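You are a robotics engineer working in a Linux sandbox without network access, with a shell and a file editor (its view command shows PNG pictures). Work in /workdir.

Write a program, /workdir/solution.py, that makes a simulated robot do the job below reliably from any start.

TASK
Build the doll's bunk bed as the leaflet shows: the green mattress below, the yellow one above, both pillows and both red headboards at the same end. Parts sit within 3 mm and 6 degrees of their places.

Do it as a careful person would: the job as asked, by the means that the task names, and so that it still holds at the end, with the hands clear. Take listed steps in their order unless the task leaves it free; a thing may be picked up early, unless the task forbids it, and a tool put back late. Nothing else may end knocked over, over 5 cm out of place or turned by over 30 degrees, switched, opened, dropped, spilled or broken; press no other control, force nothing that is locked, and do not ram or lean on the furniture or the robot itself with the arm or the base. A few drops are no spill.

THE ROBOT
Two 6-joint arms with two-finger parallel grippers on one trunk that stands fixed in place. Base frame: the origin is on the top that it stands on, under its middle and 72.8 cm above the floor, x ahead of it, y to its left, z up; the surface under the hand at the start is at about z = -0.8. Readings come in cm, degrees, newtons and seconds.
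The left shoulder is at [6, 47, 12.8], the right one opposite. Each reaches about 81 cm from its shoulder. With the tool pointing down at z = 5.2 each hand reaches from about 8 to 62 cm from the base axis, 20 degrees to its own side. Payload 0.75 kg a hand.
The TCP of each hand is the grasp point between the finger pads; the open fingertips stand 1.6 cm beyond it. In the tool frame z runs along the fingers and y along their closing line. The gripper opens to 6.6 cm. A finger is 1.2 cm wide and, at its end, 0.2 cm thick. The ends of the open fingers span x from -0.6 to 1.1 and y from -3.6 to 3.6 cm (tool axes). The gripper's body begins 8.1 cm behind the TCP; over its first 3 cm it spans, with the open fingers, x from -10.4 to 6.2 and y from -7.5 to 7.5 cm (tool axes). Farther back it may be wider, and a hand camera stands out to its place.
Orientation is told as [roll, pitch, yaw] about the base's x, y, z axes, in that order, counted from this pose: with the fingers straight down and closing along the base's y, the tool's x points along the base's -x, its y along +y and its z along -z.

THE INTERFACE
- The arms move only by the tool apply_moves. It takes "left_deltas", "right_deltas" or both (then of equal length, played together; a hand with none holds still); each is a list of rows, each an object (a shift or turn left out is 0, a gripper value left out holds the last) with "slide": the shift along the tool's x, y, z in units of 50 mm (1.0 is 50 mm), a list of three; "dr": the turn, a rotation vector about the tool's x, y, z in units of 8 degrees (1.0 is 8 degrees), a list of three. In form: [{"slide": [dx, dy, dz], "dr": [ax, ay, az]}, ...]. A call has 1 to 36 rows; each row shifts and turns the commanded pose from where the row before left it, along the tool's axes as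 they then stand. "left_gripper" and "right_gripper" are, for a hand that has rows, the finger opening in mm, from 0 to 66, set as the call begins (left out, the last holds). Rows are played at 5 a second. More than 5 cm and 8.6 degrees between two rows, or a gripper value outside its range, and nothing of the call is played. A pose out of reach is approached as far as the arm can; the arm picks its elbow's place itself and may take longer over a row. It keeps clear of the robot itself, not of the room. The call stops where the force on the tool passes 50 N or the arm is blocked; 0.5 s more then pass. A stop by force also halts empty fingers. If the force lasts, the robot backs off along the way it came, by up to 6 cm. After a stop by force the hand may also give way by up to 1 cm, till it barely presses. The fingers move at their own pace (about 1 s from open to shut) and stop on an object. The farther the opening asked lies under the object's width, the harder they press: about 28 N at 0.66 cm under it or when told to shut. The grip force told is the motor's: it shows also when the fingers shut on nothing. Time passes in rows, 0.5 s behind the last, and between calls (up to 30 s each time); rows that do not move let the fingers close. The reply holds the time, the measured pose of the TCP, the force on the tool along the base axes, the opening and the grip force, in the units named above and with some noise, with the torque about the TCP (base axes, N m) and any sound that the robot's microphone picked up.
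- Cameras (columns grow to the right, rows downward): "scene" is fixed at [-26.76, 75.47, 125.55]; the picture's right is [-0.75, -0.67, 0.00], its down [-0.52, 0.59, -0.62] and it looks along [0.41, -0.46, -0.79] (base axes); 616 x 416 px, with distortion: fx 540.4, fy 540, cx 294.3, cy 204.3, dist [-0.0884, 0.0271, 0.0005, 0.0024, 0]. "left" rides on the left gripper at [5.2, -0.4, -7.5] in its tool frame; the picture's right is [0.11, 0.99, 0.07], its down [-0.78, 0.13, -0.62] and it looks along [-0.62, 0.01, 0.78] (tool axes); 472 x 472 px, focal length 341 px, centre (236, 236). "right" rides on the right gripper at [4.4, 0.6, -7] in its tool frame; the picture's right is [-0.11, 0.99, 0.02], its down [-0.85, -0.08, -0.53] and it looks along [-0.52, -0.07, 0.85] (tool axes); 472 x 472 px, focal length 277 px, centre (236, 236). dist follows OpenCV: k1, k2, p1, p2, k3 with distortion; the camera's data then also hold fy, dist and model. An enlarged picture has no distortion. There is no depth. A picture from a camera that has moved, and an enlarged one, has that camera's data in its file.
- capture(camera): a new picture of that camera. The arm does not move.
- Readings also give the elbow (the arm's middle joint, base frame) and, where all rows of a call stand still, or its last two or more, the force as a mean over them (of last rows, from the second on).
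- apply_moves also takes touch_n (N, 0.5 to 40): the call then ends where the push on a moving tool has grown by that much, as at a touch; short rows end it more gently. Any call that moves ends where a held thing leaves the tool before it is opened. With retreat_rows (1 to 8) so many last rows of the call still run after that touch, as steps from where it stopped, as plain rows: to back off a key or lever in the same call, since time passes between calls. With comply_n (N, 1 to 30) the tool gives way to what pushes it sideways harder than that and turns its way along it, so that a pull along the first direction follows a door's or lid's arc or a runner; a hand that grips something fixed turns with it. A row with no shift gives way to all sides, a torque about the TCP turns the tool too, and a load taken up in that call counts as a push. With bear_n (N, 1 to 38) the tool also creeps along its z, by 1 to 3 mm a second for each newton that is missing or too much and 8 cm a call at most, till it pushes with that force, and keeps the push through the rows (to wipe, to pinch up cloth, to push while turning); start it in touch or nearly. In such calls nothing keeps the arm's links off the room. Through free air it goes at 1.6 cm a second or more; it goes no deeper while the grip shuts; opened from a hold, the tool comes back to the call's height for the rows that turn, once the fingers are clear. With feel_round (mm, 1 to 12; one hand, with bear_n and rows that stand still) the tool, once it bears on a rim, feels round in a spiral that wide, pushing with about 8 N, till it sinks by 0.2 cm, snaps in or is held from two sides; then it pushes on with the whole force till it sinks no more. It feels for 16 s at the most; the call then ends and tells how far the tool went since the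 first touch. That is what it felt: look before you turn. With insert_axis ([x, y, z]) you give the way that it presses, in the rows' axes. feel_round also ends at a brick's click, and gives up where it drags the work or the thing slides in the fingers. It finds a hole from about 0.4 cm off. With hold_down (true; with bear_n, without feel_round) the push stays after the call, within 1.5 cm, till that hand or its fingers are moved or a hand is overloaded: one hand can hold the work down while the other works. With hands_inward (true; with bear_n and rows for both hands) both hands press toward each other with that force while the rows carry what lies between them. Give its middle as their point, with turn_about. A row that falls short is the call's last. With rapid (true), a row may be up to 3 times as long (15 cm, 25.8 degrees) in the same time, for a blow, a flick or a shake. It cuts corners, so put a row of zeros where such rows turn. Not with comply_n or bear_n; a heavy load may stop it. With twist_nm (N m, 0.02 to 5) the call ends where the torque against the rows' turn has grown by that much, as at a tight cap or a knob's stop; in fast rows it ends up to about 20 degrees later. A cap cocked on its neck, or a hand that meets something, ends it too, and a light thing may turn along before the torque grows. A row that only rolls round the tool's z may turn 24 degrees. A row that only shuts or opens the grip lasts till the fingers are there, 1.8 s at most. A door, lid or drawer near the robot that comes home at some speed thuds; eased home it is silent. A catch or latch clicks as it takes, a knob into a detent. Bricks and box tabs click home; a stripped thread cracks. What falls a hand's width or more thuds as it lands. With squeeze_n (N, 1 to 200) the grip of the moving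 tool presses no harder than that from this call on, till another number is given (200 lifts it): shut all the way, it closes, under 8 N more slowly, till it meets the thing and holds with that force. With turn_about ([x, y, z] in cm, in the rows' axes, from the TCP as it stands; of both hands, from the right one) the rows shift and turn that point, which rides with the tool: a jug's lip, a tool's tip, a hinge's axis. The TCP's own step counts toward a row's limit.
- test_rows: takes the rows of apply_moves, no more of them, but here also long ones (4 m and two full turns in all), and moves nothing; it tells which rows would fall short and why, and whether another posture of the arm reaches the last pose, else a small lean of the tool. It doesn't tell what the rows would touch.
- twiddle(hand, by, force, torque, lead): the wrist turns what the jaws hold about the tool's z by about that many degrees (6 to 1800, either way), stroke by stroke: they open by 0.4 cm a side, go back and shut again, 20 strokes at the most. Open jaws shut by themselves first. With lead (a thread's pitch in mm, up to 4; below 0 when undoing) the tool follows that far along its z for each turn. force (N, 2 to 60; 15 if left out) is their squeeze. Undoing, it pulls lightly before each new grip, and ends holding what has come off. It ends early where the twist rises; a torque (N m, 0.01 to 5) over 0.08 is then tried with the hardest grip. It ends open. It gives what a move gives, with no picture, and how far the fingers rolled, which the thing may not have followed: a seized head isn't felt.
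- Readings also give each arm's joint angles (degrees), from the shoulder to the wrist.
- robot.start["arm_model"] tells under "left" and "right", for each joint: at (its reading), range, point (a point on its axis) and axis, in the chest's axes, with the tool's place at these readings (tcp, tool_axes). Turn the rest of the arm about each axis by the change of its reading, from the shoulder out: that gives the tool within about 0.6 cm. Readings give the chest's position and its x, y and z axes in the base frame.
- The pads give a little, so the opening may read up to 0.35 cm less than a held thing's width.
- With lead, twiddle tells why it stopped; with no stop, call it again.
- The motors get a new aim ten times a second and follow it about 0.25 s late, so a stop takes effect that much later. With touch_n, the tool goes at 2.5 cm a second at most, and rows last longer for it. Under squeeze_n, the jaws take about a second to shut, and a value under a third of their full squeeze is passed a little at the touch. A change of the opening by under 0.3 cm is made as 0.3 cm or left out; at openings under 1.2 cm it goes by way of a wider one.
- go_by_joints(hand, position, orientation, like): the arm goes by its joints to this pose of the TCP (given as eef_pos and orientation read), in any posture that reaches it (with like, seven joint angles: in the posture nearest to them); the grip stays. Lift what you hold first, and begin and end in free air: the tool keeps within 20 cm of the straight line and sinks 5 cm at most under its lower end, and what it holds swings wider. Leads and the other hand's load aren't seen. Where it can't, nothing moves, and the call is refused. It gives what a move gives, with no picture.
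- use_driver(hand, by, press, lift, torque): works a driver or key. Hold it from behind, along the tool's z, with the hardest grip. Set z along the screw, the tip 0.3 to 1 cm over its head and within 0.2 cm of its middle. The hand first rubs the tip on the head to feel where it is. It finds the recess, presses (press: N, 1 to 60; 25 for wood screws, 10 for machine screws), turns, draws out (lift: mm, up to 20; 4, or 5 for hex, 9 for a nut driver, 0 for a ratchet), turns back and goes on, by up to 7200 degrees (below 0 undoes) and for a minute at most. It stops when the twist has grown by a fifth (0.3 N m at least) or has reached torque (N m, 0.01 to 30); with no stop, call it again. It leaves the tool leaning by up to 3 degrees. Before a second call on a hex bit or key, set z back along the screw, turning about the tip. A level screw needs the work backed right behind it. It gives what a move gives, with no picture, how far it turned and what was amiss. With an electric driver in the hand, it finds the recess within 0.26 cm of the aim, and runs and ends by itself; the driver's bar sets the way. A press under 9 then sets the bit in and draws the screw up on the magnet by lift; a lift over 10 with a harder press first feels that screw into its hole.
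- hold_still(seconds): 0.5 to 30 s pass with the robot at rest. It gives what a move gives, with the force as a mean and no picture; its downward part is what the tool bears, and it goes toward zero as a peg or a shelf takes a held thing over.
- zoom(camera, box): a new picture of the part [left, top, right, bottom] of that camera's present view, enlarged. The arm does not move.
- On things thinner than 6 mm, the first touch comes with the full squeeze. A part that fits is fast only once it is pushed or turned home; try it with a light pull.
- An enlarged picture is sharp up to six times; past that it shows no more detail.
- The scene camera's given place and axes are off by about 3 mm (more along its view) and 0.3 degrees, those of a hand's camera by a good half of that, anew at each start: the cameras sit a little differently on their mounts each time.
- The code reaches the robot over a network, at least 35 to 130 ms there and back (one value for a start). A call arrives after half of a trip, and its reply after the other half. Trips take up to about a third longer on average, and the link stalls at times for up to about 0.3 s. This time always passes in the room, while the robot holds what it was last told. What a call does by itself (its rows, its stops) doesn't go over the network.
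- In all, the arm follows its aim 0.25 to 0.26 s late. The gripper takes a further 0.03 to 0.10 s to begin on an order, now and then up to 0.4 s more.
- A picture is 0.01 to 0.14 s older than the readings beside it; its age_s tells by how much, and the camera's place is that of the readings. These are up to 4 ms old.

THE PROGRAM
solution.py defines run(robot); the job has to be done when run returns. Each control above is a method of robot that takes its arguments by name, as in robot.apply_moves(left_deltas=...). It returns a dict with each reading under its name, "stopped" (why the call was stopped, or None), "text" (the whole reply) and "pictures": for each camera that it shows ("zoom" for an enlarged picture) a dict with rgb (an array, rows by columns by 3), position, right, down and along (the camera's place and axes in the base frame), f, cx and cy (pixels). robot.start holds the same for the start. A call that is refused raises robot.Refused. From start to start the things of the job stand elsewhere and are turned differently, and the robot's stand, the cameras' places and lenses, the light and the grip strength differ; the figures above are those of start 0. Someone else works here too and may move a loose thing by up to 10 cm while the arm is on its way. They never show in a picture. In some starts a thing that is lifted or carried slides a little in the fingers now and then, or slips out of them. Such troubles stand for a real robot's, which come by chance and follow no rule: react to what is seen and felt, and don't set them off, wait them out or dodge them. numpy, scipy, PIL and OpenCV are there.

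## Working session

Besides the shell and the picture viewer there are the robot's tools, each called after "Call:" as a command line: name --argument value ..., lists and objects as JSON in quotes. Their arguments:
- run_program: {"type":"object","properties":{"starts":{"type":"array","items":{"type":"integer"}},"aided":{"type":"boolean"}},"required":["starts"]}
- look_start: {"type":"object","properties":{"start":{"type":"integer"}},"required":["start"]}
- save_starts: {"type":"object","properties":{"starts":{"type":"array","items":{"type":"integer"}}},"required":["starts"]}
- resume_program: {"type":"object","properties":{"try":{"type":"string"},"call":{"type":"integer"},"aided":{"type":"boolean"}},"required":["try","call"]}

Start 0 reads:
t: 0.0
left_eef_pos: [31.83, 15.59, 26.98]
left_orientation: [0.5, 0.5, 0.0]
left_wrist_force: [-0.9, 0.5, -1.1]
left_ft_torque: [0.03, -0.01, -0.02]
left_opening: 6.59
left_grasp_force: 0.1
left_joint angles: [50.5, 10.8, 0.0, 68.1, 0.1, 101.8, 50.5]
left_elbow: [13.31, 38.19, 41.19]
right_eef_pos: [33.62, -11.12, 22.52]
right_orientation: [-0.7, 0.5, 0.0]
right_wrist_force: [0.2, 0.4, -0.2]
right_ft_torque: [-0.01, -0.03, -0.04]
right_opening: 6.59
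right_grasp_force: 0.1
right_joint angles: [52.4, 19.9, 0.0, 63.4, 0.0, 97.6, 52.4]
right_elbow: [15.62, -34.48, 39.0]
chest position: [-0.01, -0.02, 12.78]
chest axes: [[1.0, 0.0, 0.0], [0.0, 1.0, 0.0], [0.0, 0.0, 1.0]]
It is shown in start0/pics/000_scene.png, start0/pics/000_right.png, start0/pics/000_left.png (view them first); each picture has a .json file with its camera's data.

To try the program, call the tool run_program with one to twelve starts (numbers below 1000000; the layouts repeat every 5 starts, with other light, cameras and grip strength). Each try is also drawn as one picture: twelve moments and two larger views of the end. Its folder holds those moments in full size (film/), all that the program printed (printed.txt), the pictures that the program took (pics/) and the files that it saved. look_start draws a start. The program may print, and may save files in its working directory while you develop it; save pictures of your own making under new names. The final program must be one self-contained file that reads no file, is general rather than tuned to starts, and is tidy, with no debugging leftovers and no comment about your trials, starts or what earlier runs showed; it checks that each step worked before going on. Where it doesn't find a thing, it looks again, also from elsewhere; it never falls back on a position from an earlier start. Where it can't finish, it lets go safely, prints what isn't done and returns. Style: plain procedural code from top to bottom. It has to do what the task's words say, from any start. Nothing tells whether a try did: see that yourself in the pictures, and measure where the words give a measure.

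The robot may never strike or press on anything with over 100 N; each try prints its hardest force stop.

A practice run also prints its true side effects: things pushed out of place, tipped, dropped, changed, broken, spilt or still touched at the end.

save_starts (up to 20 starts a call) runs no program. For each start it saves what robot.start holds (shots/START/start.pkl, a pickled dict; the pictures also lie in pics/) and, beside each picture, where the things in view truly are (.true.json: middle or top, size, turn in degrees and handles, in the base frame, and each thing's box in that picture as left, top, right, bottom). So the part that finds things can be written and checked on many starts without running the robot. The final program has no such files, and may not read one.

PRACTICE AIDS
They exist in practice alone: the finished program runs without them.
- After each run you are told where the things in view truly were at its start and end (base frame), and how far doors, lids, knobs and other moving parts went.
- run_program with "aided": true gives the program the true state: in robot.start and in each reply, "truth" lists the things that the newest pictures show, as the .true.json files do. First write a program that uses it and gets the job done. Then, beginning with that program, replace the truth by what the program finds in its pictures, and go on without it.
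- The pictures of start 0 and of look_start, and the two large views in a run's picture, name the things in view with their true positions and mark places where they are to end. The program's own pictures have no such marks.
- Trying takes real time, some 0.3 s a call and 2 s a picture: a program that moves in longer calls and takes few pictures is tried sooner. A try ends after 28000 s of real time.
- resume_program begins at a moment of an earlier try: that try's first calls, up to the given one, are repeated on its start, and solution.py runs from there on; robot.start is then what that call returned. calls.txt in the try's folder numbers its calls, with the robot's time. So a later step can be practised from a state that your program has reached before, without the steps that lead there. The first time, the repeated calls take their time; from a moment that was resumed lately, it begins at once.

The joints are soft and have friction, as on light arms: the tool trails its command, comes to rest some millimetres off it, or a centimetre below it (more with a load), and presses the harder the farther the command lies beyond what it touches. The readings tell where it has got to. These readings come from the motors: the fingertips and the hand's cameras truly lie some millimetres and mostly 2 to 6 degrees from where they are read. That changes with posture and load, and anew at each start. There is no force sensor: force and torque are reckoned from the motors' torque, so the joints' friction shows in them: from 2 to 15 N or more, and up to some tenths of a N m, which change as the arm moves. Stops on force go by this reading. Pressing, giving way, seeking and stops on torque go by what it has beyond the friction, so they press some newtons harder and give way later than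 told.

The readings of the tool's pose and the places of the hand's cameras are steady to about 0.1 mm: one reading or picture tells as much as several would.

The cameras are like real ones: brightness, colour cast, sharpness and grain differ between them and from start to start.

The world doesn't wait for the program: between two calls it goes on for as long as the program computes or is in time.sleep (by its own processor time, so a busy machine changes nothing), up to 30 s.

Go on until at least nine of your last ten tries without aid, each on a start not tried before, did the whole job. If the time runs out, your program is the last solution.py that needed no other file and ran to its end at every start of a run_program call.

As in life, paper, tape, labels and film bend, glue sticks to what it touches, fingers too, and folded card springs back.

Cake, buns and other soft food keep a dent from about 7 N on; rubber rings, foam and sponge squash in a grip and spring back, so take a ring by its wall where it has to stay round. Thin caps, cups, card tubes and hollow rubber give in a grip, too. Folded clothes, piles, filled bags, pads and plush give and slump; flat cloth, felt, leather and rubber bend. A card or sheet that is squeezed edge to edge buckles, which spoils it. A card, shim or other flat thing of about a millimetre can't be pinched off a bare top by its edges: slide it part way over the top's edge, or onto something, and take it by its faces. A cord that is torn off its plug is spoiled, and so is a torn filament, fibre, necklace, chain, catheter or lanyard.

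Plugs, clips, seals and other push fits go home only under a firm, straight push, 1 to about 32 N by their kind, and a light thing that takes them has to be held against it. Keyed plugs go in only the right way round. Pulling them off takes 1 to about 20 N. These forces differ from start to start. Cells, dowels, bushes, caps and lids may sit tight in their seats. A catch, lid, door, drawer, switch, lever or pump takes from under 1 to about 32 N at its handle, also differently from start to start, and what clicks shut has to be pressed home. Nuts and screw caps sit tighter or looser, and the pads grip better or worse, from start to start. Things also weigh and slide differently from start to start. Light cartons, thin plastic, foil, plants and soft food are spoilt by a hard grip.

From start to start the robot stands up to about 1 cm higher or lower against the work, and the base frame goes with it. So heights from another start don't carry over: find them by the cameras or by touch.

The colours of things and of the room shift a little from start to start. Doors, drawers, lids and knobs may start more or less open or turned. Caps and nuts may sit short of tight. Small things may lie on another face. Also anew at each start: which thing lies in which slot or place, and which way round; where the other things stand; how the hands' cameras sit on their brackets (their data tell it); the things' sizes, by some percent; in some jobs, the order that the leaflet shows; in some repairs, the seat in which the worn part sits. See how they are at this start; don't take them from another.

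```bash
cd /workdir && ls -laR . | head -50 && cat start0/pics/*.json && nproc && free -g && python3 -c "import cv2, numpy, scipy; print(cv2.__version__, numpy.__version__, scipy.__version__)"
```

```text
.:
total 16
drwxr-xr-x  4 agent agent 4096 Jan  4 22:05 .
drwxr-xr-x 22 root  root  4096 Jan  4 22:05 ..
drwxr-xr-x  2 agent agent 4096 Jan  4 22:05 pics
drwxr-xr-x  3 agent agent 4096 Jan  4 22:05 start0

./pics:
total 8
drwxr-xr-x 2 agent agent 4096 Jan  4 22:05 .
drwxr-xr-x 4 agent agent 4096 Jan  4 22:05 ..

./start0:
total 12
drwxr-xr-x 3 agent agent 4096 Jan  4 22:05 .
drwxr-xr-x 4 agent agent 4096 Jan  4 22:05 ..
drwxr-xr-x 2 agent agent 4096 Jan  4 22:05 pics

./start0/pics:
total 1040
drwxr-xr-x 2 agent agent   4096 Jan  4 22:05 .
drwxr-xr-x 3 agent agent   4096 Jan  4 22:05 ..
-rw-r--r-- 1 agent agent    192 Jan  1  1970 000_left.json
-rw-r--r-- 1 agent agent 325421 Jan  1  1970 000_left.png
-rw-r--r-- 1 agent agent    198 Jan  1  1970 000_right.json
-rw-r--r-- 1 agent agent 307988 Jan  1  1970 000_right.png
-rw-r--r-- 1 agent agent    275 Jan  1  1970 000_scene.json
-rw-r--r-- 1 agent agent 402488 Jan  1  1970 000_scene.png
{"position": [26.63, 15.09, 34.49], "right": [-0.11, 0.9922, -0.059], "down": [0.782, 0.1231, 0.6109], "along": [0.6135, 0.0212, -0.7895], "f": 341.0, "cx": 236.0, "cy": 236.0, "age_s": 0.021}{"position": [29.26, -10.49, 29.45], "right": [0.1104, 0.9934, -0.0311], "down": [0.8504, -0.0783, 0.5204], "along": [0.5145, -0.0839, -0.8534], "f": 276.8, "cx": 236.0, "cy": 236.0, "age_s": 0.032}{"position": [-26.76, 75.47, 125.55], "right": [-0.7466, -0.6652, 0.0], "down": [-0.5222, 0.5861, -0.6195], "along": [0.4121, -0.4626, -0.785], "f": 540.4, "cx": 294.3, "cy": 204.3, "fy": 540.0, "dist": [-0.0884, 0.0271, 0.0005, 0.0024, 0], "model": "radial",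 "age_s": 0.041}2
               total        used        free      shared  buff/cache   available
Mem:               3           0           3           0           0           3
Swap:              0           0           0
4.12.0 2.3.5 1.16.1
```

View /workdir/start0/pics/000_scene.png

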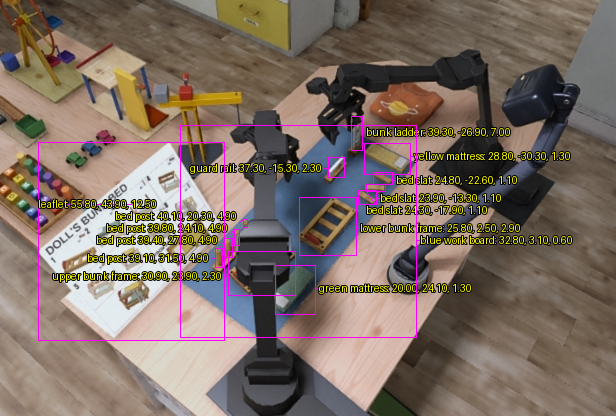

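View /workdir/start0/pics/000_right.png

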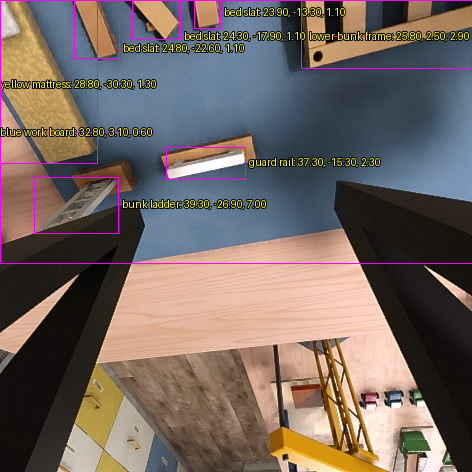

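View /workdir/start0/pics/000_left.png

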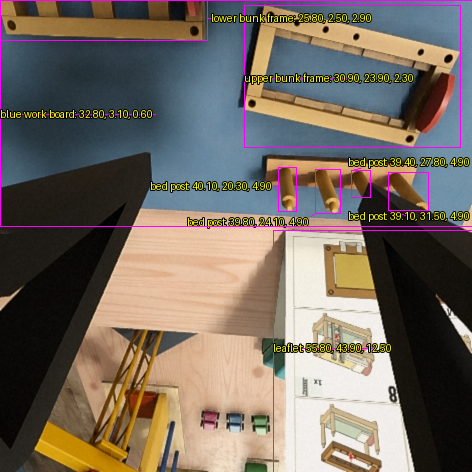

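Call:
save_starts --starts '[0,1,2,3,4,5,6,7,8,9,10,11,12,13,14,15,16,17,18,19]'

```text
shots/0: start.pkl, pics/000_scene.true.json, pics/000_right.true.json, pics/000_left.true.json
shots/1: start.pkl, pics/000_scene.true.json, pics/000_right.true.json, pics/000_left.true.json
shots/2: start.pkl, pics/000_scene.true.json, pics/000_right.true.json, pics/000_left.true.json
shots/3: start.pkl, pics/000_scene.true.json, pics/000_right.true.json, pics/000_left.true.json
shots/4: start.pkl, pics/000_scene.true.json, pics/000_right.true.json, pics/000_left.true.json
shots/5: start.pkl, pics/000_scene.true.json, pics/000_right.true.json, pics/000_left.true.json
shots/6: start.pkl, pics/000_scene.true.json, pics/000_right.true.json, pics/000_left.true.json
shots/7: start.pkl, pics/000_scene.true.json, pics/000_right.true.json, pics/000_left.true.json
shots/8: start.pkl, pics/000_scene.true.json, pics/000_right.true.json, pics/000_left.true.json
shots/9: start.pkl, pics/000_scene.true.json, pics/000_right.true.json, pics/000_left.true.json
shots/10: start.pkl, pics/000_scene.true.json, pics/000_right.true.json, pics/000_left.true.json
shots/11: start.pkl, pics/000_scene.true.json, pics/000_right.true.json, pics/000_left.true.json
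shots/12: start.pkl, pics/000_scene.true.json, pics/000_right.true.json, pics/000_left.true.json
shots/13: start.pkl, pics/000_scene.true.json, pics/000_right.true.json, pics/000_left.true.json
shots/14: start.pkl, pics/000_scene.true.json, pics/000_right.true.json, pics/000_left.true.json
shots/15: start.pkl, pics/000_scene.true.json, pics/000_right.true.json, pics/000_left.true.json
shots/16: start.pkl, pics/000_scene.true.json, pics/000_right.true.json, pics/000_left.true.json
shots/17: start.pkl, pics/000_scene.true.json, pics/000_right.true.json, pics/000_left.true.json
shots/18: start.pkl, pics/000_scene.true.json, pics/000_right.true.json, pics/000_left.true.json
shots/19: start.pkl, pics/000_scene.true.json, pics/000_right.true.json, pics/000_left.true.json
```

```bash
cd /workdir && ls -R shots/0 && cat shots/0/pics/000_scene.true.json && python3 -c "
import pickle
d=pickle.load(open('shots/0/start.pkl','rb'))
for k,v in d.items():
    if k!='pictures': print(k,':',v)
for k,v in d['pictures'].items():
    print(k,{a:(b if a!='rgb' else b.shape) for a,b in v.items()})
"
```

```text
shots/0:
pics
start.pkl

shots/0/pics:
000_left.json
000_left.png
000_left.true.json
000_right.json
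000_right.png
000_right.true.json
000_scene.json
000_scene.png
000_scene.true.json
{"time_s": 0.0, "things": [{"name": "bed post", "centre": [39.1, 31.5, 4.9], "size": [1.3, 1.3, 9.0], "yaw": 72.0, "tilt": 0, "foot_top_z": [0.4, 9.4], "box": [215, 248, 222, 267]}, {"name": "bed post", "centre": [39.4, 27.8, 4.9], "size": [1.3, 1.3, 9.0], "yaw": 76.0, "tilt": 0, "foot_top_z": [0.4, 9.4], "box": [224, 238, 232, 257]}, {"name": "bed post", "centre": [39.8, 24.1, 4.9], "size": [1.3, 1.3, 9.0], "yaw": 6.0, "tilt": 0, "foot_top_z": [0.4, 9.4], "box": [234, 229, 239, 245]}, {"name": "bed post", "centre": [40.1, 20.3, 4.9], "size": [1.3, 1.3, 9.0], "yaw": -174.0, "tilt": 0, "foot_top_z": [0.4, 9.4], "box": [243, 219, 247, 227]}, {"name": "upper bunk frame", "centre": [30.9, 23.9, 2.3], "size": [16.7, 8.3, 4.5], "yaw": -95.0, "tilt": 0, "foot_top_z": [0.0, 4.5], "box": [228, 251, 295, 295]}, {"name": "bed slat", "centre": [23.9, -13.3, 1.1], "size": [1.7, 5.5, 0.8], "yaw": 90.0, "tilt": 0, "foot_top_z": [0.7, 1.4], "box": [358, 190, 376, 204]}, {"name": "bed slat", "centre": [24.3, -17.9, 1.1], "size": [1.7, 5.5, 0.8], "yaw": -55.0, "tilt": 0, "foot_top_z": [0.7, 1.4], "box": [366, 184, 385, 191]}, {"name": "bed slat", "centre": [24.8, -22.6, 1.1], "size": [1.7, 5.5, 0.8], "yaw": -85.0, "tilt": 0, "foot_top_z": [0.7, 1.4], "box": [373, 172, 392, 184]}, {"name": "green mattress", "centre": [20.0, 24.1, 1.3], "size": [13.7, 5.4, 2.5], "yaw": -85.0, "tilt": 0, "foot_top_z": [0.0, 2.6], "box": [275, 265, 315, 314]}, {"name": "yellow mattress", "centre": [28.8, -30.3, 1.3], "size": [13.7, 5.4, 2.5], "yaw": 5.0, "tilt": 0, "foot_top_z": [0.0, 2.6], "box": [364, 143, 410, 174]}, {"name": "guard rail", "centre": [37.3, -15.3, 2.3], "size": [7.5, 0.9, 3.8], "yaw": 95.0, "tilt": 0, "foot_top_z":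 [0.4, 4.2], "box": [328, 157, 344, 177]}, {"name": "bunk ladder", "centre": [39.3, -26.9, 7.0], "size": [3.5, 1.7, 13.5], "yaw": -85.0, "tilt": 3, "foot_top_z": [0.3, 13.8], "box": [351, 116, 362, 150]}, {"name": "lower bunk frame", "centre": [25.8, 2.5, 2.9], "size": [16.7, 8.3, 5.6], "yaw": -85.0, "tilt": 0, "foot_top_z": [0.0, 5.7], "box": [299, 197, 356, 255]}, {"name": "blue work board", "centre": [32.8, 3.1, 0.6], "size": [75.1, 30.1, 2.9], "yaw": -85.0, "tilt": 0, "foot_top_z": [-0.8, 2.1], "box": [180, 125, 416, 337]}, {"name": "leaflet", "centre": [55.8, 43.9, 12.5], "size": [42.0, 19.3, 26.5], "yaw": -85.0, "tilt": 0, "foot_top_z": [-0.8, 25.7], "box": [38, 142, 224, 340]}]}stopped : None
text : t: 0.0
left_eef_pos: [31.83, 15.59, 26.98]
left_orientation: [0.5, 0.5, 0.0]
left_wrist_force: [-0.9, 0.5, -1.1]
left_ft_torque: [0.03, -0.01, -0.02]
left_opening: 6.59
left_grasp_force: 0.1
left_joint angles: [50.5, 10.8, 0.0, 68.1, 0.1, 101.8, 50.5]
left_elbow: [13.31, 38.19, 41.19]
right_eef_pos: [33.62, -11.12, 22.52]
right_orientation: [-0.7, 0.5, 0.0]
right_wrist_force: [0.2, 0.4, -0.2]
right_ft_torque: [-0.01, -0.03, -0.04]
right_opening: 6.59
right_grasp_force: 0.1
right_joint angles: [52.4, 19.9, 0.0, 63.4, 0.0, 97.6, 52.4]
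right_elbow: [15.62, -34.48, 39.0]
chest position: [-0.01, -0.02, 12.78]
chest axes: [[1.0, 0.0, 0.0], [0.0, 1.0, 0.0], [0.0, 0.0, 1.0]]
t : 0.0
left_eef_pos : [31.83, 15.59, 26.98]
left_orientation : [0.5, 0.5, 0.0]
left_wrist_force : [-0.9, 0.5, -1.1]
left_ft_torque : [0.03, -0.01, -0.02]
left_opening : 6.59
left_grasp_force : 0.1
left_joint angles : [50.5, 10.8, 0.0, 68.1, 0.1, 101.8, 50.5]
left_elbow : [13.31, 38.19, 41.19]
right_eef_pos : [33.62, -11.12, 22.52]
right_orientation : [-0.7, 0.5, 0.0]
right_wrist_force : [0.2, 0.4, -0.2]
right_ft_torque : [-0.01, -0.03, -0.04]
right_opening : 6.59
right_grasp_force : 0.1
right_joint angles : [52.4, 19.9, 0.0, 63.4, 0.0, 97.6, 52.4]
right_elbow : [15.62, -34.48, 39.0]
chest position : [-0.01, -0.02, 12.78]
chest axes : [[1.0, 0.0, 0.0], [0.0, 1.0, 0.0], [0.0, 0.0, 1.0]]
arm_model : {'left': {'at': [50.51, 10.79, 0.0, 68.09, 0.13, 101.82, 50.5], 'range': [[-175.0, 175.0], [-104.0, 70.0], [0.0, 0.0], [2.0, 178.0], [-175.0, 175.0], [-105.0, 126.0], [-175.0, 175.0]], 'point': [[6.0, 47.0, -4.8], [6.0, 47.0, 0.0], [6.0, 47.0, 0.0], [13.29, 38.15, 28.36], [25.77, 23.01, 32.22], [32.01, 15.43, 34.15], [31.91, 15.52, 23.67]], 'axis': [[0.0, 0.0, -1.0], [0.7718, 0.6359, 0.0], [0.0, 0.0, 0.0], [0.7718, 0.6359, 0.0], [-0.624, 0.7573, -0.193], [0.772, 0.6356, -0.0022], [0.0094, -0.0079, 0.9999]], 'slides': [False, False, False, False, False, False, False], 'tcp': [31.83, 15.59, 14.17], 'tool_axes': [[-1.0, -0.0001, 0.0086], [-0.0001, 1.0, 0.0079], [-0.0086, 0.0079, -0.9999]]}, 'right': {'at': [52.39, 19.89, 0.0, 63.38, 0.05, 97.64, 52.37], 'range': [[-175.0, 175.0], [-104.0, 70.0], [0.0, 0.0], [2.0, 178.0], [-175.0, 175.0], [-105.0, 126.0], [-175.0, 175.0]], 'point': [[6.0, -47.0, -4.8], [6.0, -47.0, 0.0], [6.0, -47.0, 0.0], [15.65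, -34.48, 26.19], [27.77, -18.75, 28.53], [33.83, -10.88, 29.7], [33.72, -11.01, 19.23]], 'axis': [[0.0, 0.0, 1.0], [-0.7922, 0.6103, 0.0], [0.0, 0.0, 0.0], [-0.7922, 0.6103, 0.0], [0.6061, 0.7867, 0.1172], [-0.7922, 0.6102, 0.0008], [-0.0104, -0.0121, -0.9999]], 'slides': [False, False, False, False, False, False, False], 'tcp': [33.63, -11.12, 9.73], 'tool_axes': [[-1.0, 0.0004, 0.0096], [0.0003, 0.9999, -0.0121], [-0.0096, -0.0121, -0.9999]]}}
scene {'position': array([-26.76,  75.47, 125.55]), 'right': array([-0.7466, -0.6652,  0.    ]), 'down': array([-0.5222,  0.5861, -0.6195]), 'along': array([ 0.4121, -0.4626, -0.785 ]), 'f': 540.4, 'cx': 294.3, 'cy': 204.3, 'fy': 540.0, 'dist': array([-0.0884,  0.0271,  0.0005,  0.0024,  0.    ]), 'model': 'radial', 'age_s': 0.041, 'rgb': (416, 616, 3)}
right {'position': array([ 29.26, -10.49,  29.45]), 'right': array([ 0.1104,  0.9934, -0.0311]), 'down': array([ 0.8504, -0.0783,  0.5204]), 'along': array([ 0.5145, -0.0839, -0.8534]), 'f': 276.8, 'cx': 236.0, 'cy': 236.0, 'age_s': 0.032, 'rgb': (472, 472, 3)}
left {'position': array([26.63, 15.09, 34.49]), 'right': array([-0.11  ,  0.9922, -0.059 ]), 'down': array([0.782 , 0.1231, 0.6109]), 'along': array([ 0.6135,  0.0212, -0.7895]), 'f': 341.0, 'cx': 236.0, 'cy': 236.0, 'age_s': 0.021, 'rgb': (472, 472, 3)}
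```

```bash
cd /workdir && python3 -c "
import json
for s in range(20):
    d=json.load(open(f'shots/{s}/pics/000_scene.true.json'))
    print('START',s)
    if s<10:
      for t in d['things']:
        print('  ',t['name'],t['centre'],t['size'],t['yaw'],t['tilt'],t['foot_top_z'], {k:v for k,v in t.items() if k not in ('name','centre','size','yaw','tilt','foot_top_z','box')})
"
python3 -c "
from PIL import Image
ims=[Image.open(f'/workdir/shots/{s}/pics/000_scene.png') for s in range(6)]
W=Image.new('RGB',(616*3,416*2))
for i,im in enumerate(ims): W.paste(im,((i%3)*616,(i//3)*416))
W.save('/workdir/pics/m_scenes.png')
"
```

```text
START 0
   bed post [39.1, 31.5, 4.9] [1.3, 1.3, 9.0] 72.0 0 [0.4, 9.4] {}
   bed post [39.4, 27.8, 4.9] [1.3, 1.3, 9.0] 76.0 0 [0.4, 9.4] {}
   bed post [39.8, 24.1, 4.9] [1.3, 1.3, 9.0] 6.0 0 [0.4, 9.4] {}
   bed post [40.1, 20.3, 4.9] [1.3, 1.3, 9.0] -174.0 0 [0.4, 9.4] {}
   upper bunk frame [30.9, 23.9, 2.3] [16.7, 8.3, 4.5] -95.0 0 [0.0, 4.5] {}
   bed slat [23.9, -13.3, 1.1] [1.7, 5.5, 0.8] 90.0 0 [0.7, 1.4] {}
   bed slat [24.3, -17.9, 1.1] [1.7, 5.5, 0.8] -55.0 0 [0.7, 1.4] {}
   bed slat [24.8, -22.6, 1.1] [1.7, 5.5, 0.8] -85.0 0 [0.7, 1.4] {}
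   green mattress [20.0, 24.1, 1.3] [13.7, 5.4, 2.5] -85.0 0 [0.0, 2.6] {}
   yellow mattress [28.8, -30.3, 1.3] [13.7, 5.4, 2.5] 5.0 0 [0.0, 2.6] {}
   guard rail [37.3, -15.3, 2.3] [7.5, 0.9, 3.8] 95.0 0 [0.4, 4.2] {}
   bunk ladder [39.3, -26.9, 7.0] [3.5, 1.7, 13.5] -85.0 3 [0.3, 13.8] {}
   lower bunk frame [25.8, 2.5, 2.9] [16.7, 8.3, 5.6] -85.0 0 [0.0, 5.7] {}
   blue work board [32.8, 3.1, 0.6] [75.1, 30.1, 2.9] -85.0 0 [-0.8, 2.1] {}
   leaflet [55.8, 43.9, 12.5] [42.0, 19.3, 26.5] -85.0 0 [-0.8, 25.7] {}
START 1
   bed post [42.7, 25.9, 5.2] [1.4, 1.3, 9.3] -1.0 0 [0.6, 9.9] {}
   bed post [42.4, 22.1, 5.2] [1.4, 1.3, 9.3] 104.0 0 [0.6, 9.9] {}
   bed post [42.1, 18.2, 5.2] [1.4, 1.3, 9.3] -67.0 0 [0.6, 9.9] {}
   bed post [41.8, 14.4, 5.2] [1.4, 1.3, 9.3] -43.0 0 [0.6, 9.9] {}
   upper bunk frame [33.8, 21.0, 2.5] [17.2, 8.5, 4.6] 84.0 0 [0.2, 4.8] {}
   bed slat [19.5, -16.7, 1.3] [1.7, 5.7, 0.8] -95.0 0 [0.9, 1.7] {}
   bed slat [19.1, -21.5, 1.3] [1.7, 5.7, 0.8] 85.0 0 [0.9, 1.7] {}
   bed slat [18.7, -26.3, 1.3] [1.7, 5.7, 0.8] 85.0 0 [0.9, 1.7] {}
   green mattress [22.1, 21.8, 1.5] [14.1, 5.5, 2.6] -95.0 0 [0.2, 2.8] {}
   yellow mattress [21.5, -34.8, 1.5] [14.1, 5.5, 2.6] -5.0 0 [0.2, 2.8] {}
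   guard rail [32.7, -21.2, 2.5] [7.7, 1.0, 3.9] 85.0 0 [0.6, 4.5] {}
   bunk ladder [32.7, -33.3, 7.4] [3.6, 1.8, 13.8] -95.0 3 [0.4, 14.3] {}
   lower bunk frame [24.1, -1.1, 3.1] [17.2, 8.5, 5.8] -95.0 0 [0.2, 6.0] {}
   blue work board [31.4, -1.7, 0.8] [77.2, 30.9, 3.0] -95.0 0 [-0.7, 2.3] {}
   leaflet [61.0, 34.6, 12.6] [42.0, 19.3, 26.5] -95.0 0 [-0.7, 25.9] {}
START 2
   bed post [41.7, 30.2, 5.5] [1.4, 1.3, 9.4] -162.0 0 [0.8, 10.2] {}
   bed post [41.7, 26.3, 5.5] [1.4, 1.3, 9.4] 8.0 0 [0.8, 10.2] {}
   bed post [41.7, 22.4, 5.5] [1.4, 1.3, 9.4] 38.0 0 [0.8, 10.2] {}
   bed post [41.7, 18.5, 5.5] [1.4, 1.3, 9.4] -100.0 0 [0.8, 10.2] {}
   upper bunk frame [33.2, 25.0, 2.8] [17.5, 8.6, 4.7] 82.0 0 [0.4, 5.1] {}
   bed slat [21.5, -14.9, 1.5] [1.8, 5.8, 0.8] 90.0 0 [1.1, 1.9] {}
   bed slat [21.5, -19.8, 1.5] [1.8, 5.8, 0.8] 139.0 0 [1.1, 1.9] {}
   bed slat [21.5, -24.7, 1.5] [1.8, 5.8, 0.8] -90.0 0 [1.1, 1.9] {}
   green mattress [21.1, 24.4, 1.7] [14.3, 5.6, 2.6] -90.0 0 [0.4, 3.1] {}
   yellow mattress [24.9, -33.0, 1.7] [14.3, 5.6, 2.6] 0.0 0 [0.4, 3.1] {}
   guard rail [35.3, -18.3, 2.8] [7.9, 1.0, 3.9] 91.0 0 [0.8, 4.7] {}
   bunk ladder [36.1, -30.6, 7.7] [3.6, 1.8, 14.1] -90.0 3 [0.6, 14.8] {}
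   lower bunk frame [25.0, 1.3, 3.4] [17.5, 8.6, 5.9] -90.0 0 [0.4, 6.3] {}
   blue work board [32.3, 1.3, 1.0] [78.5, 31.4, 3.0] -90.0 0 [-0.5, 2.6] {}
   leaflet [59.1, 39.8, 12.8] [42.0, 19.3, 26.5] -90.0 0 [-0.5, 26.1] {}
START 3
   bed post [40.6, 27.5, 5.7] [1.3, 1.3, 9.1] 180.0 0 [1.1, 10.2] {}
   bed post [40.3, 23.8, 5.7] [1.3, 1.3, 9.1] 103.0 0 [1.1, 10.2] {}
   bed post [40.1, 20.0, 5.7] [1.3, 1.3, 9.1] -134.0 0 [1.1, 10.2] {}
   bed post [39.9, 16.2, 5.7] [1.3, 1.3, 9.1] -3.0 0 [1.1, 10.2] {}
   upper bunk frame [33.2, 21.2, 3.0] [16.8, 8.3, 4.5] 93.0 0 [0.7, 5.3] {}
   bed slat [18.7, -14.7, 1.8] [1.7, 5.6, 0.8] 87.0 0 [1.4, 2.2] {}
   bed slat [18.4, -19.4, 1.8] [1.7, 5.6, 0.8] -93.0 0 [1.4, 2.2] {}
   bed slat [16.8, -24.6, 1.8] [1.7, 5.6, 0.8] -82.0 0 [1.4, 2.2] {}
   green mattress [20.4, 23.0, 2.0] [13.8, 5.4, 2.5] -93.0 0 [0.7, 3.3] {}
   yellow mattress [21.0, -32.3, 2.0] [13.8, 5.4, 2.5] -3.0 0 [0.7, 3.3] {}
   guard rail [31.7, -18.8, 3.0] [7.6, 0.9, 3.8] 87.0 0 [1.1, 4.9] {}
   bunk ladder [31.9, -30.6, 7.8] [3.5, 1.7, 13.5] -93.0 3 [1.0, 14.6] {}
   lower bunk frame [22.9, 0.7, 3.6] [16.8, 8.3, 5.7] -93.0 0 [0.7, 6.4] {}
   blue work board [30.0, 0.3, 1.4] [75.5, 30.2, 2.9] -93.0 0 [-0.1, 2.8] {}
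   leaflet [58.9, 37.1, 13.2] [42.0, 19.3, 26.5] -93.0 0 [-0.1, 26.4] {}Traceback (most recent call last):
  File "<string>", line 8, in <module>
    print('  ',t['name'],t['centre'],t['size'],t['yaw'],t['tilt'],t['foot_top_z'], {k:v for k,v in t.items() if k not in ('name','centre','size','yaw','tilt','foot_top_z','box')})
                                     ~^^^^^^^^
KeyError: 'size'
```

View /workdir/pics/m_scenes.png

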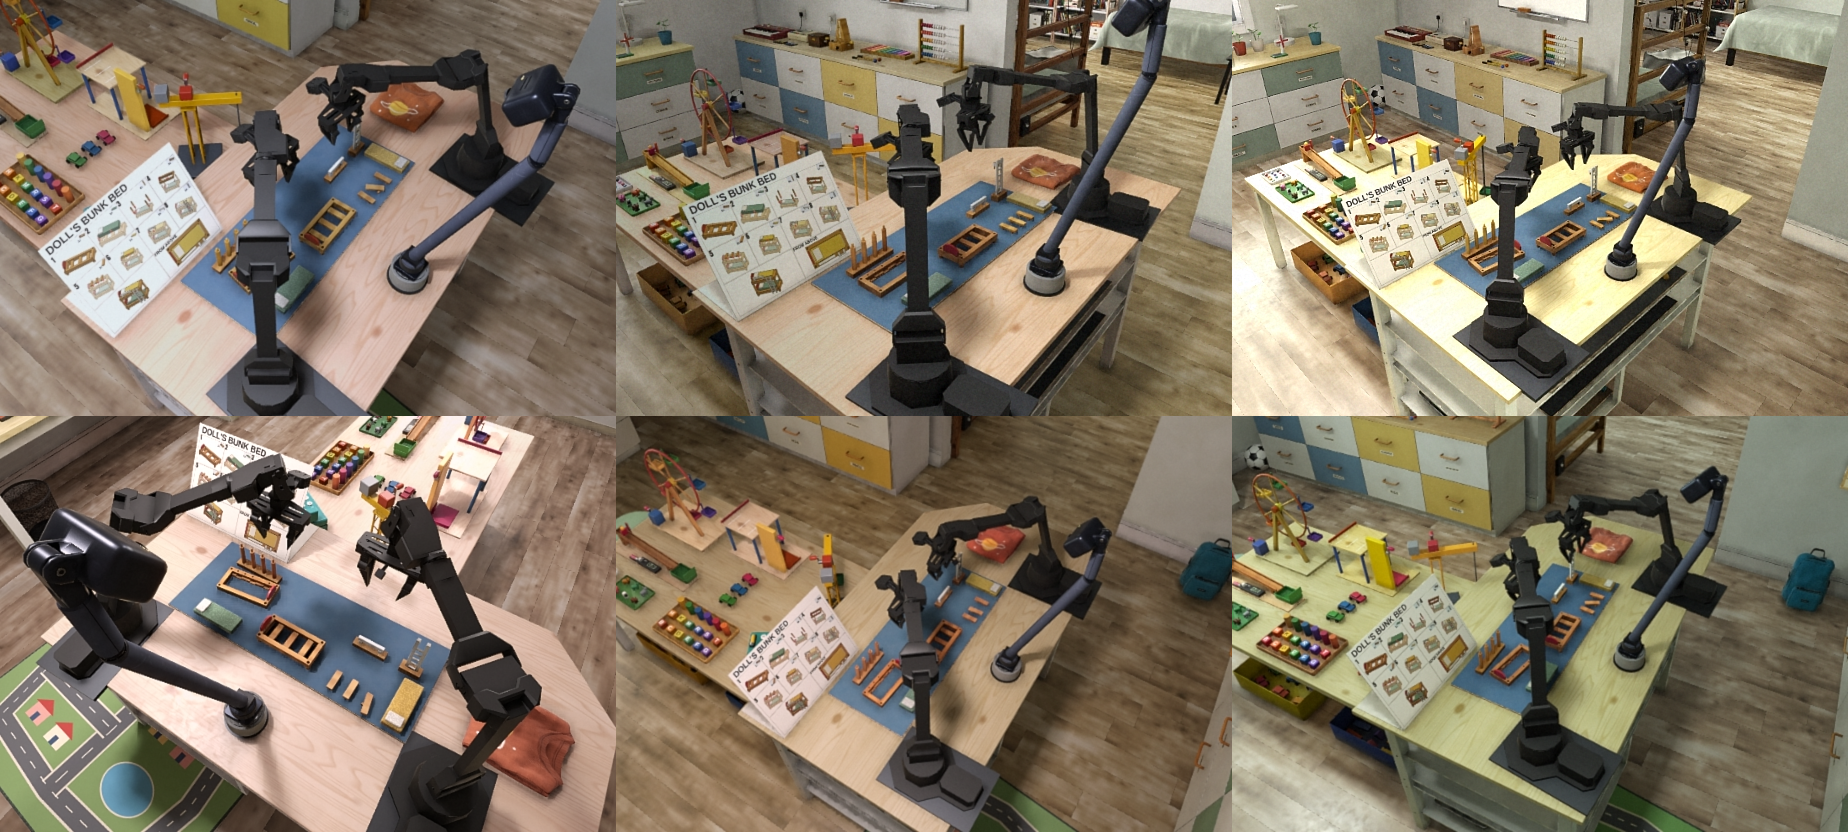

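```bash
cd /workdir && python3 -c "
import json,numpy as np,pickle
for s in range(20):
    T={}
    allt=[]
    for c in ('scene','left','right'):
        d=json.load(open(f'shots/{s}/pics/000_{c}.true.json'))
        for t in d['things']:
            if 'size' not in t:
                if s==3: print(t)
                continue
            k=(t['name'],tuple(t['centre']))
            T[k]=t
    b=[t for t in T.values() if t['name']=='blue work board'][0]
    st=pickle.load(open(f'shots/{s}/start.pkl','rb'))
    P=st['pictures']
    print('START',s,'board',b['centre'],b['size'],b['yaw'],b['foot_top_z'],'cam',P['scene']['position'],P['scene']['f'],P['scene']['rgb'].shape,'L',P['left']['f'],P['left']['rgb'].shape,P['left'].get('dist'),'R',P['right']['f'],P['right'].get('dist'))
    a=np.radians(b['yaw']+90);R=np.array([[np.cos(a),np.sin(a)],[-np.sin(a),np.cos(a)]]);sc=b['size'][0]/75.1
    print('    ',' | '.join('%s %s %d'%(t['name'].split()[0][:3]+t['name'].split()[-1][:2],np.round(R@(np.array(t['centre'][:2])-b['centre'][:2])/sc,1),(t['yaw']-b['yaw']+180)%360-180) for t in T.values() if t['name'] not in('blue work board','leaflet')))
"
```

```text
START 0 board [32.8, 3.1, 0.6] [75.1, 30.1, 2.9] -85.0 [-0.8, 2.1] cam [-26.76  75.47 125.55] 540.4 (416, 616, 3) L 341.0 (472, 472, 3) None R 276.8 None
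     bedpo [ 8.8 27.7] 157 | bedpo [ 8.7 24. ] 161 | bedpo [ 8.8 20.3] 91 | bedpo [ 8.8 16.5] -89 | uppfr [-0.1 20.9] -10 | bedsl [-10.3 -15.6] 175 | bedsl [-10.3 -20.2] 30 | bedsl [-10.2 -24.9] 0 | grema [-10.9  22. ] 0 | yelma [ -6.9 -32.9] 90 | guara [  2.9 -18.7] -180 | bunla [  3.9 -30.5] 0 | lowfr [-7.  0.] 0
START 1 board [31.4, -1.7, 0.8] [77.2, 30.9, 3.0] -95.0 [-0.7, 2.3] cam [-38.95 107.41  84.57] 529.7 (416, 616, 3) L 312.0 (472, 472, 3) None R 281.1 None
     bedpo [ 8.6 27.7] 94 | bedpo [ 8.6 24. ] -161 | bedpo [ 8.7 20.2] 28 | bedpo [ 8.7 16.5] 52 | uppfr [ 0.4 22.2] 179 | bedsl [-10.3 -15.5] 0 | bedsl [-10.2 -20.2] -180 | bedsl [-10.2 -24.9] -180 | grema [-11.  22.] 0 | yelma [ -6.8 -32.9] 90 | guara [  2.9 -18.8] -180 | bunla [  3.9 -30.5] 0 | lowfr [-7.1 -0. ] 0
START 2 board [32.3, 1.3, 1.0] [78.5, 31.4, 3.0] -90.0 [-0.5, 2.6] cam [-76.33 122.27 108.63] 535.0 (416, 616, 3) L 278.3 (472, 472, 3) None R 333.7 None
     bedpo [ 9.  27.6] -72 | bedpo [ 9.  23.9] 98 | bedpo [ 9.  20.2] 128 | bedpo [ 9.  16.5] -10 | uppfr [ 0.9 22.7] 172 | bedsl [-10.3 -15.5] -180 | bedsl [-10.3 -20.2] -131 | bedsl [-10.3 -24.9] 0 | grema [-10.7  22.1] 0 | yelma [ -7.1 -32.8] 90 | guara [  2.9 -18.8] -179 | bunla [  3.6 -30.5] 0 | lowfr [-7.  0.] 0
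{'name': 'toy crane jib', 'centre': [72.2, -4.5, 14.4], 'handles': [[75.4, 3.2, 16.9]], 'moves': 'turns', 'axis': [0.0, 0.0, 1.0], 'pivot': [72.5, -3.8, 11.9], 'now': 0.0, 'shut_open': [0.0, 90.0], 'box': [359, 59, 395, 102]}
{'name': 'toy crane jib', 'centre': [72.2, -4.5, 14.4], 'handles': [[75.4, 3.2, 16.9]], 'moves': 'turns', 'axis': [0.0, 0.0, 1.0], 'pivot': [72.5, -3.8, 11.9], 'now': 0.0, 'shut_open': [0.0, 90.0], 'box': [0, 419, 137, 472]}
{'name': 'toy crane jib', 'centre': [72.2, -4.5, 14.4], 'handles': [[75.4, 3.2, 16.9]], 'moves': 'turns', 'axis': [0.0, 0.0, 1.0], 'pivot': [72.5, -3.8, 11.9], 'now': 0.0, 'shut_open': [0.0, 90.0], 'box': [247, 361, 419, 439]}
START 3 board [30.0, 0.3, 1.4] [75.5, 30.2, 2.9] -93.0 [-0.1, 2.8] cam [-25.95 -29.54  97.6 ] 411.8 (416, 616, 3) L 327.2 (472, 472, 3) None R 276.4 None
     bedpo [ 9.1 27.6] -87 | bedpo [ 9.  23.9] -164 | bedpo [ 9.  20.1] -41 | bedpo [ 9.  16.3] 90 | uppfr [ 2.1 20.9] -174 | bedsl [-10.4 -15.5] -180 | bedsl [-10.5 -20.2] 0 | bedsl [-11.8 -25.4] 11 | grema [-10.7  22. ] 0 | yelma [ -7.2 -32.9] 90 | guara [  2.7 -18.9] -180 | bunla [  3.5 -30.6] 0 | lowfr [-7.1  0. ] 0
START 4 board [32.3, 2.9, 0.7] [76.9, 30.8, 3.0] -91.0 [-0.8, 2.2] cam [-26.77 102.81 159.23] 529.7 (416, 616, 3) L 298.9 (472, 472, 3) None R 319.8 None
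     bedpo [ 8.8 27.8] 19 | bedpo [ 8.9 24. ] -154 | bedpo [ 8.8 20.3] -180 | bedpo [ 8.9 16.5] -161 | uppfr [-0.2 23.8] 177 | bedsl [-10.2 -15.5] -180 | bedsl [-10.6 -19.5] 4 | bedsl [-10.2 -24.9] 0 | grema [-10.8  22.1] 0 | yelma [ -6.9 -32.8] 90 | guara [  3.  -18.8] -180 | bunla [  3.9 -30.5] 0 | lowfr [-7. -0.] 0
START 5 board [32.8, 3.1, 0.6] [75.1, 30.1, 2.9] -85.0 [-0.8, 2.1] cam [-43.07 123.8  134.  ] 540.4 (416, 616, 3) L 290.2 (472, 472, 3) None R 306.8 None
     bedpo [ 8.8 27.7] 157 | bedpo [ 8.7 24. ] 161 | bedpo [ 8.8 20.3] 91 | bedpo [ 8.8 16.5] -89 | uppfr [-0.1 20.9] -10 | bedsl [-10.3 -15.6] 175 | bedsl [-10.2 -20.2] 30 | bedsl [-10.2 -24.9] 0 | grema [-10.9  22. ] 0 | yelma [ -6.9 -32.8] 90 | guara [  2.9 -18.7] -180 | bunla [  3.9 -30.5] 0 | lowfr [-7.  0.] 0
START 6 board [31.4, -1.7, 0.8] [77.2, 30.9, 3.0] -95.0 [-0.7, 2.3] cam [-82.69 -77.3  129.56] 524.5 (416, 616, 3) L 314.4 (472, 472, 3) None R 314.3 None
     bedpo [ 8.6 27.7] 94 | bedpo [ 8.6 24. ] -161 | bedpo [ 8.7 20.2] 28 | bedpo [ 8.7 16.5] 52 | uppfr [ 0.4 22.2] 179 | bedsl [-10.3 -15.5] 0 | bedsl [-10.2 -20.2] -180 | bedsl [-10.2 -24.9] -180 | grema [-11.  22.] 0 | yelma [ -6.8 -32.9] 90 | guara [  2.9 -18.8] -180 | bunla [  3.9 -30.5] 0 | lowfr [-7.1 -0. ] 0
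START 7 board [32.3, 1.3, 1.0] [78.5, 31.4, 3.0] -90.0 [-0.5, 2.6] cam [-49.74 106.07 145.62] 529.7 (416, 616, 3) L 296.2 (472, 472, 3) None R 334.1 None
     bedpo [ 9.  27.6] -72 | bedpo [ 9.  23.9] 98 | bedpo [ 9.  20.2] 128 | bedpo [ 9.  16.5] -10 | uppfr [ 0.9 22.7] 172 | bedsl [-10.3 -15.5] -180 | bedsl [-10.3 -20.2] -131 | bedsl [-10.3 -24.9] 0 | grema [-10.7  22.1] 0 | yelma [ -7.1 -32.8] 90 | guara [  2.9 -18.8] -179 | bunla [  3.6 -30.5] 0 | lowfr [-7.  0.] 0
START 8 board [30.0, 0.3, 1.4] [75.5, 30.2, 2.9] -93.0 [-0.1, 2.8] cam [ -3.43  97.63 117.69] 535.0 (416, 616, 3) L 319.9 (472, 472, 3) None R 323.5 None
     bedpo [ 9.1 27.6] -87 | bedpo [ 9.  23.9] -164 | bedpo [ 9.  20.1] -41 | bedpo [ 9.  16.3] 90 | uppfr [ 2.1 20.9] -174 | bedsl [-10.4 -15.5] -180 | bedsl [-10.5 -20.2] 0 | bedsl [-11.8 -25.3] 11 | grema [-10.7  22. ] 0 | yelma [ -7.2 -32.9] 90 | guara [  2.7 -18.9] -180 | bunla [  3.5 -30.6] 0 | lowfr [-7.1  0. ] 0
START 9 board [32.3, 2.9, 0.7] [76.9, 30.8, 3.0] -91.0 [-0.8, 2.2] cam [-24.47  85.86 120.62] 514.1 (416, 616, 3) L 280.6 (472, 472, 3) None R 309.6 None
     bedpo [ 8.8 27.8] 19 | bedpo [ 8.9 24. ] -154 | bedpo [ 8.8 20.3] -180 | bedpo [ 8.9 16.5] -161 | uppfr [-0.2 23.8] 177 | bedsl [-10.2 -15.5] -180 | bedsl [-10.6 -19.5] 4 | bedsl [-10.2 -24.9] 0 | grema [-10.8  22.1] 0 | yelma [ -6.9 -32.8] 90 | guara [  3.  -18.8] -180 | bunla [  3.9 -30.5] 0 | lowfr [-7. -0.] 0
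START 10 board [32.8, 3.1, 0.6] [75.1, 30.1, 2.9] -85.0 [-0.8, 2.1] cam [-24.03  80.4   71.89] 484.1 (416, 616, 3) L 312.1 (472, 472, 3) None R 315.7 None
     bedpo [ 8.8 27.7] 157 | bedpo [ 8.7 24. ] 161 | bedpo [ 8.8 20.3] 91 | bedpo [ 8.8 16.5] -89 | uppfr [-0.1 20.9] -10 | bedsl [-10.3 -15.6] 175 | bedsl [-10.3 -20.2] 30 | bedsl [-10.2 -24.9] 0 | grema [-10.9  22. ] 0 | yelma [ -6.9 -32.9] 90 | guara [  2.9 -18.7] -180 | bunla [  3.9 -30.5] 0 | lowfr [-7.  0.] 0
START 11 board [31.4, -1.7, 0.8] [77.2, 30.9, 3.0] -95.0 [-0.7, 2.3] cam [-43.68 -47.6   68.93] 547.1 (416, 616, 3) L 274.2 (472, 472, 3) None R 342.0 None
     bedpo [ 8.6 27.7] 94 | bedpo [ 8.6 24. ] -161 | bedpo [ 8.7 20.2] 28 | bedpo [ 8.7 16.5] 52 | uppfr [ 0.4 22.2] 179 | bedsl [-10.3 -15.5] 0 | bedsl [-10.2 -20.2] -180 | bedsl [-10.2 -24.9] -180 | grema [-11.  22.] 0 | yelma [ -6.8 -32.9] 90 | guara [  2.9 -18.8] -180 | bunla [  3.8 -30.5] 0 | lowfr [-7.1 -0. ] 0
START 12 board [32.3, 1.3, 1.0] [78.5, 31.4, 3.0] -90.0 [-0.5, 2.6] cam [-1.13 74.25 91.3 ] 484.5 (416, 616, 3) L 337.8 (472, 472, 3) None R 279.4 None
     bedpo [ 9.  27.6] -72 | bedpo [ 9.  23.9] 98 | bedpo [ 9.  20.2] 128 | bedpo [ 9.  16.5] -10 | uppfr [ 0.9 22.7] 172 | bedsl [-10.3 -15.5] -180 | bedsl [-10.3 -20.2] -131 | bedsl [-10.3 -24.9] 0 | grema [-10.7  22.1] 0 | yelma [ -7.1 -32.8] 90 | guara [  2.9 -18.8] -179 | bunla [  3.7 -30.5] 0 | lowfr [-7.  0.] 0
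START 13 board [30.0, 0.3, 1.4] [75.5, 30.2, 2.9] -93.0 [-0.1, 2.8] cam [-19.06 -31.16 100.57] 382.2 (416, 616, 3) L 307.8 (472, 472, 3) None R 295.2 None
     bedpo [ 9.1 27.6] -87 | bedpo [ 9.  23.9] -164 | bedpo [ 9.  20.1] -41 | bedpo [ 9.  16.3] 90 | uppfr [ 2.1 20.9] -174 | bedsl [-10.4 -15.5] -180 | bedsl [-10.5 -20.2] 0 | bedsl [-11.8 -25.3] 11 | grema [-10.7  22. ] 0 | yelma [ -7.2 -32.9] 90 | guara [  2.7 -18.9] -180 | bunla [  3.5 -30.6] 0 | lowfr [-7.1  0. ] 0
START 14 board [32.3, 2.9, 0.7] [76.9, 30.8, 3.0] -91.0 [-0.8, 2.2] cam [-54.86 117.84 133.48] 535.0 (416, 616, 3) L 275.1 (472, 472, 3) None R 324.9 None
     bedpo [ 8.8 27.8] 19 | bedpo [ 8.9 24. ] -154 | bedpo [ 8.8 20.3] -180 | bedpo [ 8.9 16.5] -161 | uppfr [-0.2 23.8] 177 | bedsl [-10.2 -15.5] -180 | bedsl [-10.6 -19.5] 4 | bedsl [-10.2 -24.9] 0 | grema [-10.8  22.1] 0 | yelma [ -6.9 -32.8] 90 | guara [  3.  -18.8] -180 | bunla [  4.  -30.5] 0 | lowfr [-7. -0.] 0
START 15 board [32.8, 3.1, 0.6] [75.1, 30.1, 2.9] -85.0 [-0.8, 2.1] cam [-9.44 75.79 86.59] 500.1 (416, 616, 3) L 277.8 (472, 472, 3) None R 298.6 None
     bedpo [ 8.8 27.7] 157 | bedpo [ 8.7 24. ] 161 | bedpo [ 8.8 20.3] 91 | bedpo [ 8.8 16.5] -89 | uppfr [-0.1 20.9] -10 | bedsl [-10.3 -15.6] 175 | bedsl [-10.2 -20.2] 30 | bedsl [-10.2 -24.9] 0 | grema [-10.9  22. ] 0 | yelma [ -6.9 -32.8] 90 | guara [  2.9 -18.7] -180 | bunla [  3.9 -30.5] 0 | lowfr [-7.  0.] 0
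START 16 board [31.4, -1.7, 0.8] [77.2, 30.9, 3.0] -95.0 [-0.7, 2.3] cam [-46.75 103.1   83.19] 514.1 (416, 616, 3) L 313.0 (472, 472, 3) None R 284.5 None
     bedpo [ 8.6 27.7] 94 | bedpo [ 8.6 24. ] -161 | bedpo [ 8.7 20.2] 28 | bedpo [ 8.7 16.5] 52 | uppfr [ 0.4 22.2] 179 | bedsl [-10.3 -15.5] 0 | bedsl [-10.2 -20.2] -180 | bedsl [-10.2 -24.9] -180 | grema [-11.  22.] 0 | yelma [ -6.8 -32.9] 90 | guara [  2.9 -18.8] -180 | bunla [  3.8 -30.5] 0 | lowfr [-7.1 -0. ] 0
START 17 board [32.3, 1.3, 1.0] [78.5, 31.4, 3.0] -90.0 [-0.5, 2.6] cam [ 2.89 73.5  93.19] 488.5 (416, 616, 3) L 277.3 (472, 472, 3) None R 278.0 None
     bedpo [ 9.  27.6] -72 | bedpo [ 9.  23.9] 98 | bedpo [ 9.  20.2] 128 | bedpo [ 9.  16.5] -10 | uppfr [ 0.9 22.7] 172 | bedsl [-10.3 -15.5] -180 | bedsl [-10.3 -20.2] -131 | bedsl [-10.3 -24.9] 0 | grema [-10.7  22.1] 0 | yelma [ -7.1 -32.8] 90 | guara [  2.9 -18.8] -179 | bunla [  3.7 -30.5] 0 | lowfr [-7.  0.] 0
START 18 board [30.0, 0.3, 1.4] [75.5, 30.2, 2.9] -93.0 [-0.1, 2.8] cam [-31.37 -58.24  69.25] 482.1 (416, 616, 3) L 288.5 (472, 472, 3) None R 312.6 None
     bedpo [ 9.1 27.6] -87 | bedpo [ 9.  23.9] -164 | bedpo [ 9.  20.1] -41 | bedpo [ 9.  16.3] 90 | uppfr [ 2.1 20.9] -174 | bedsl [-10.4 -15.5] -180 | bedsl [-10.5 -20.2] 0 | bedsl [-11.8 -25.3] 11 | grema [-10.7  22. ] 0 | yelma [ -7.2 -32.9] 90 | guara [  2.7 -18.9] -180 | bunla [  3.5 -30.6] 0 | lowfr [-7.1  0. ] 0
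START 19 board [32.3, 2.9, 0.7] [76.9, 30.8, 3.0] -91.0 [-0.8, 2.2] cam [-11.63 104.24 110.1 ] 551.2 (416, 616, 3) L 302.3 (472, 472, 3) None R 332.6 None
     bedpo [ 8.8 27.8] 19 | bedpo [ 8.9 24. ] -154 | bedpo [ 8.8 20.3] -180 | bedpo [ 8.9 16.5] -161 | uppfr [-0.2 23.8] 177 | bedsl [-10.2 -15.5] -180 | bedsl [-10.6 -19.5] 4 | bedsl [-10.2 -24.9] 0 | grema [-10.8  22.1] 0 | yelma [ -6.9 -32.8] 90 | guara [  3.  -18.8] -180 | bunla [  3.9 -30.5] 0 | lowfr [-7. -0.] 0
```

```bash
mkdir -p /workdir/dev && cd /workdir && cat > solution.py <<'EOF'
import numpy as np, pickle, time
from scipy.spatial.transform import Rotation as Rot
R0=np.diag([-1.,1.,-1.])
def ori(rpy): return Rot.from_euler('xyz',rpy,degrees=True).as_matrix()@R0
def run(robot):
    st=robot.start
    log=[]
    tr={t['name']:t for t in st['truth']} if isinstance(st['truth'],list) else st['truth']
    print(type(st['truth']), st['truth'])
    cmd={h:(np.array(st[h+'_eef_pos']),ori(st[h+'_orientation'])) for h in ('left','right')}
    def go(h,p,rpy,**kw):
        p0,Ra=cmd[h]; p=np.array(p,float); Rb=ori(rpy)
        rv=Rot.from_matrix(Ra.T@Rb).as_rotvec()
        n=int(max(1,np.ceil(np.linalg.norm(p-p0)/3),np.ceil(np.degrees(np.linalg.norm(rv))/7)))
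        rows=[];R=Ra
        for i in range(n):
            rows.append({'slide':list(R.T@(p-p0)/n/5),'dr':list(np.degrees(rv)/n/8)})
            R=R@Rot.from_rotvec(rv/n).as_matrix()
        rows+= [{'slide':[0,0,0]}]*2
        r=robot.apply_moves(**{h+'_deltas':rows},**kw)
        cmd[h]=(p,Rb)
        print(h,'cmd',p,rpy,'got',r[h+'_eef_pos'],r[h+'_orientation'],r[h+'_wrist_force'],r['t'],r['stopped'],list(r['pictures']))
        log.append(r)
        return r
    b=[t for t in st['truth'] if t['name']=='leaflet'][0]
    r=robot.zoom(camera='scene',box=[60,130,270,330]); print(r['text']); print({k:(v if k!='rgb' else v.shape) for k,v in r['pictures']['zoom'].items()})
    r=go('left',[32,37,24],[0,-35,-5]); print(r['text'])
    for box in ([0,0,472,472],[0,0,236,236],[236,0,472,236],[118,118,354,354]):
        r=robot.zoom(camera='left',box=box); log.append(r)
    print({k:(v if k!='rgb' else v.shape) for k,v in r['pictures']['zoom'].items()},r.get('t'))
    r=go('left',[30,37,20],[0,-50,-5])
    for box in ([0,0,472,472],[0,0,236,236],[236,0,472,236],[118,118,354,354]):
        r=robot.zoom(camera='left',box=box); log.append(r)
    r=robot.capture(camera='left'); print(r['text'], r.keys())
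    pickle.dump(log,open('log.pkl','wb'))
EOF
```

```text
(no output)
```

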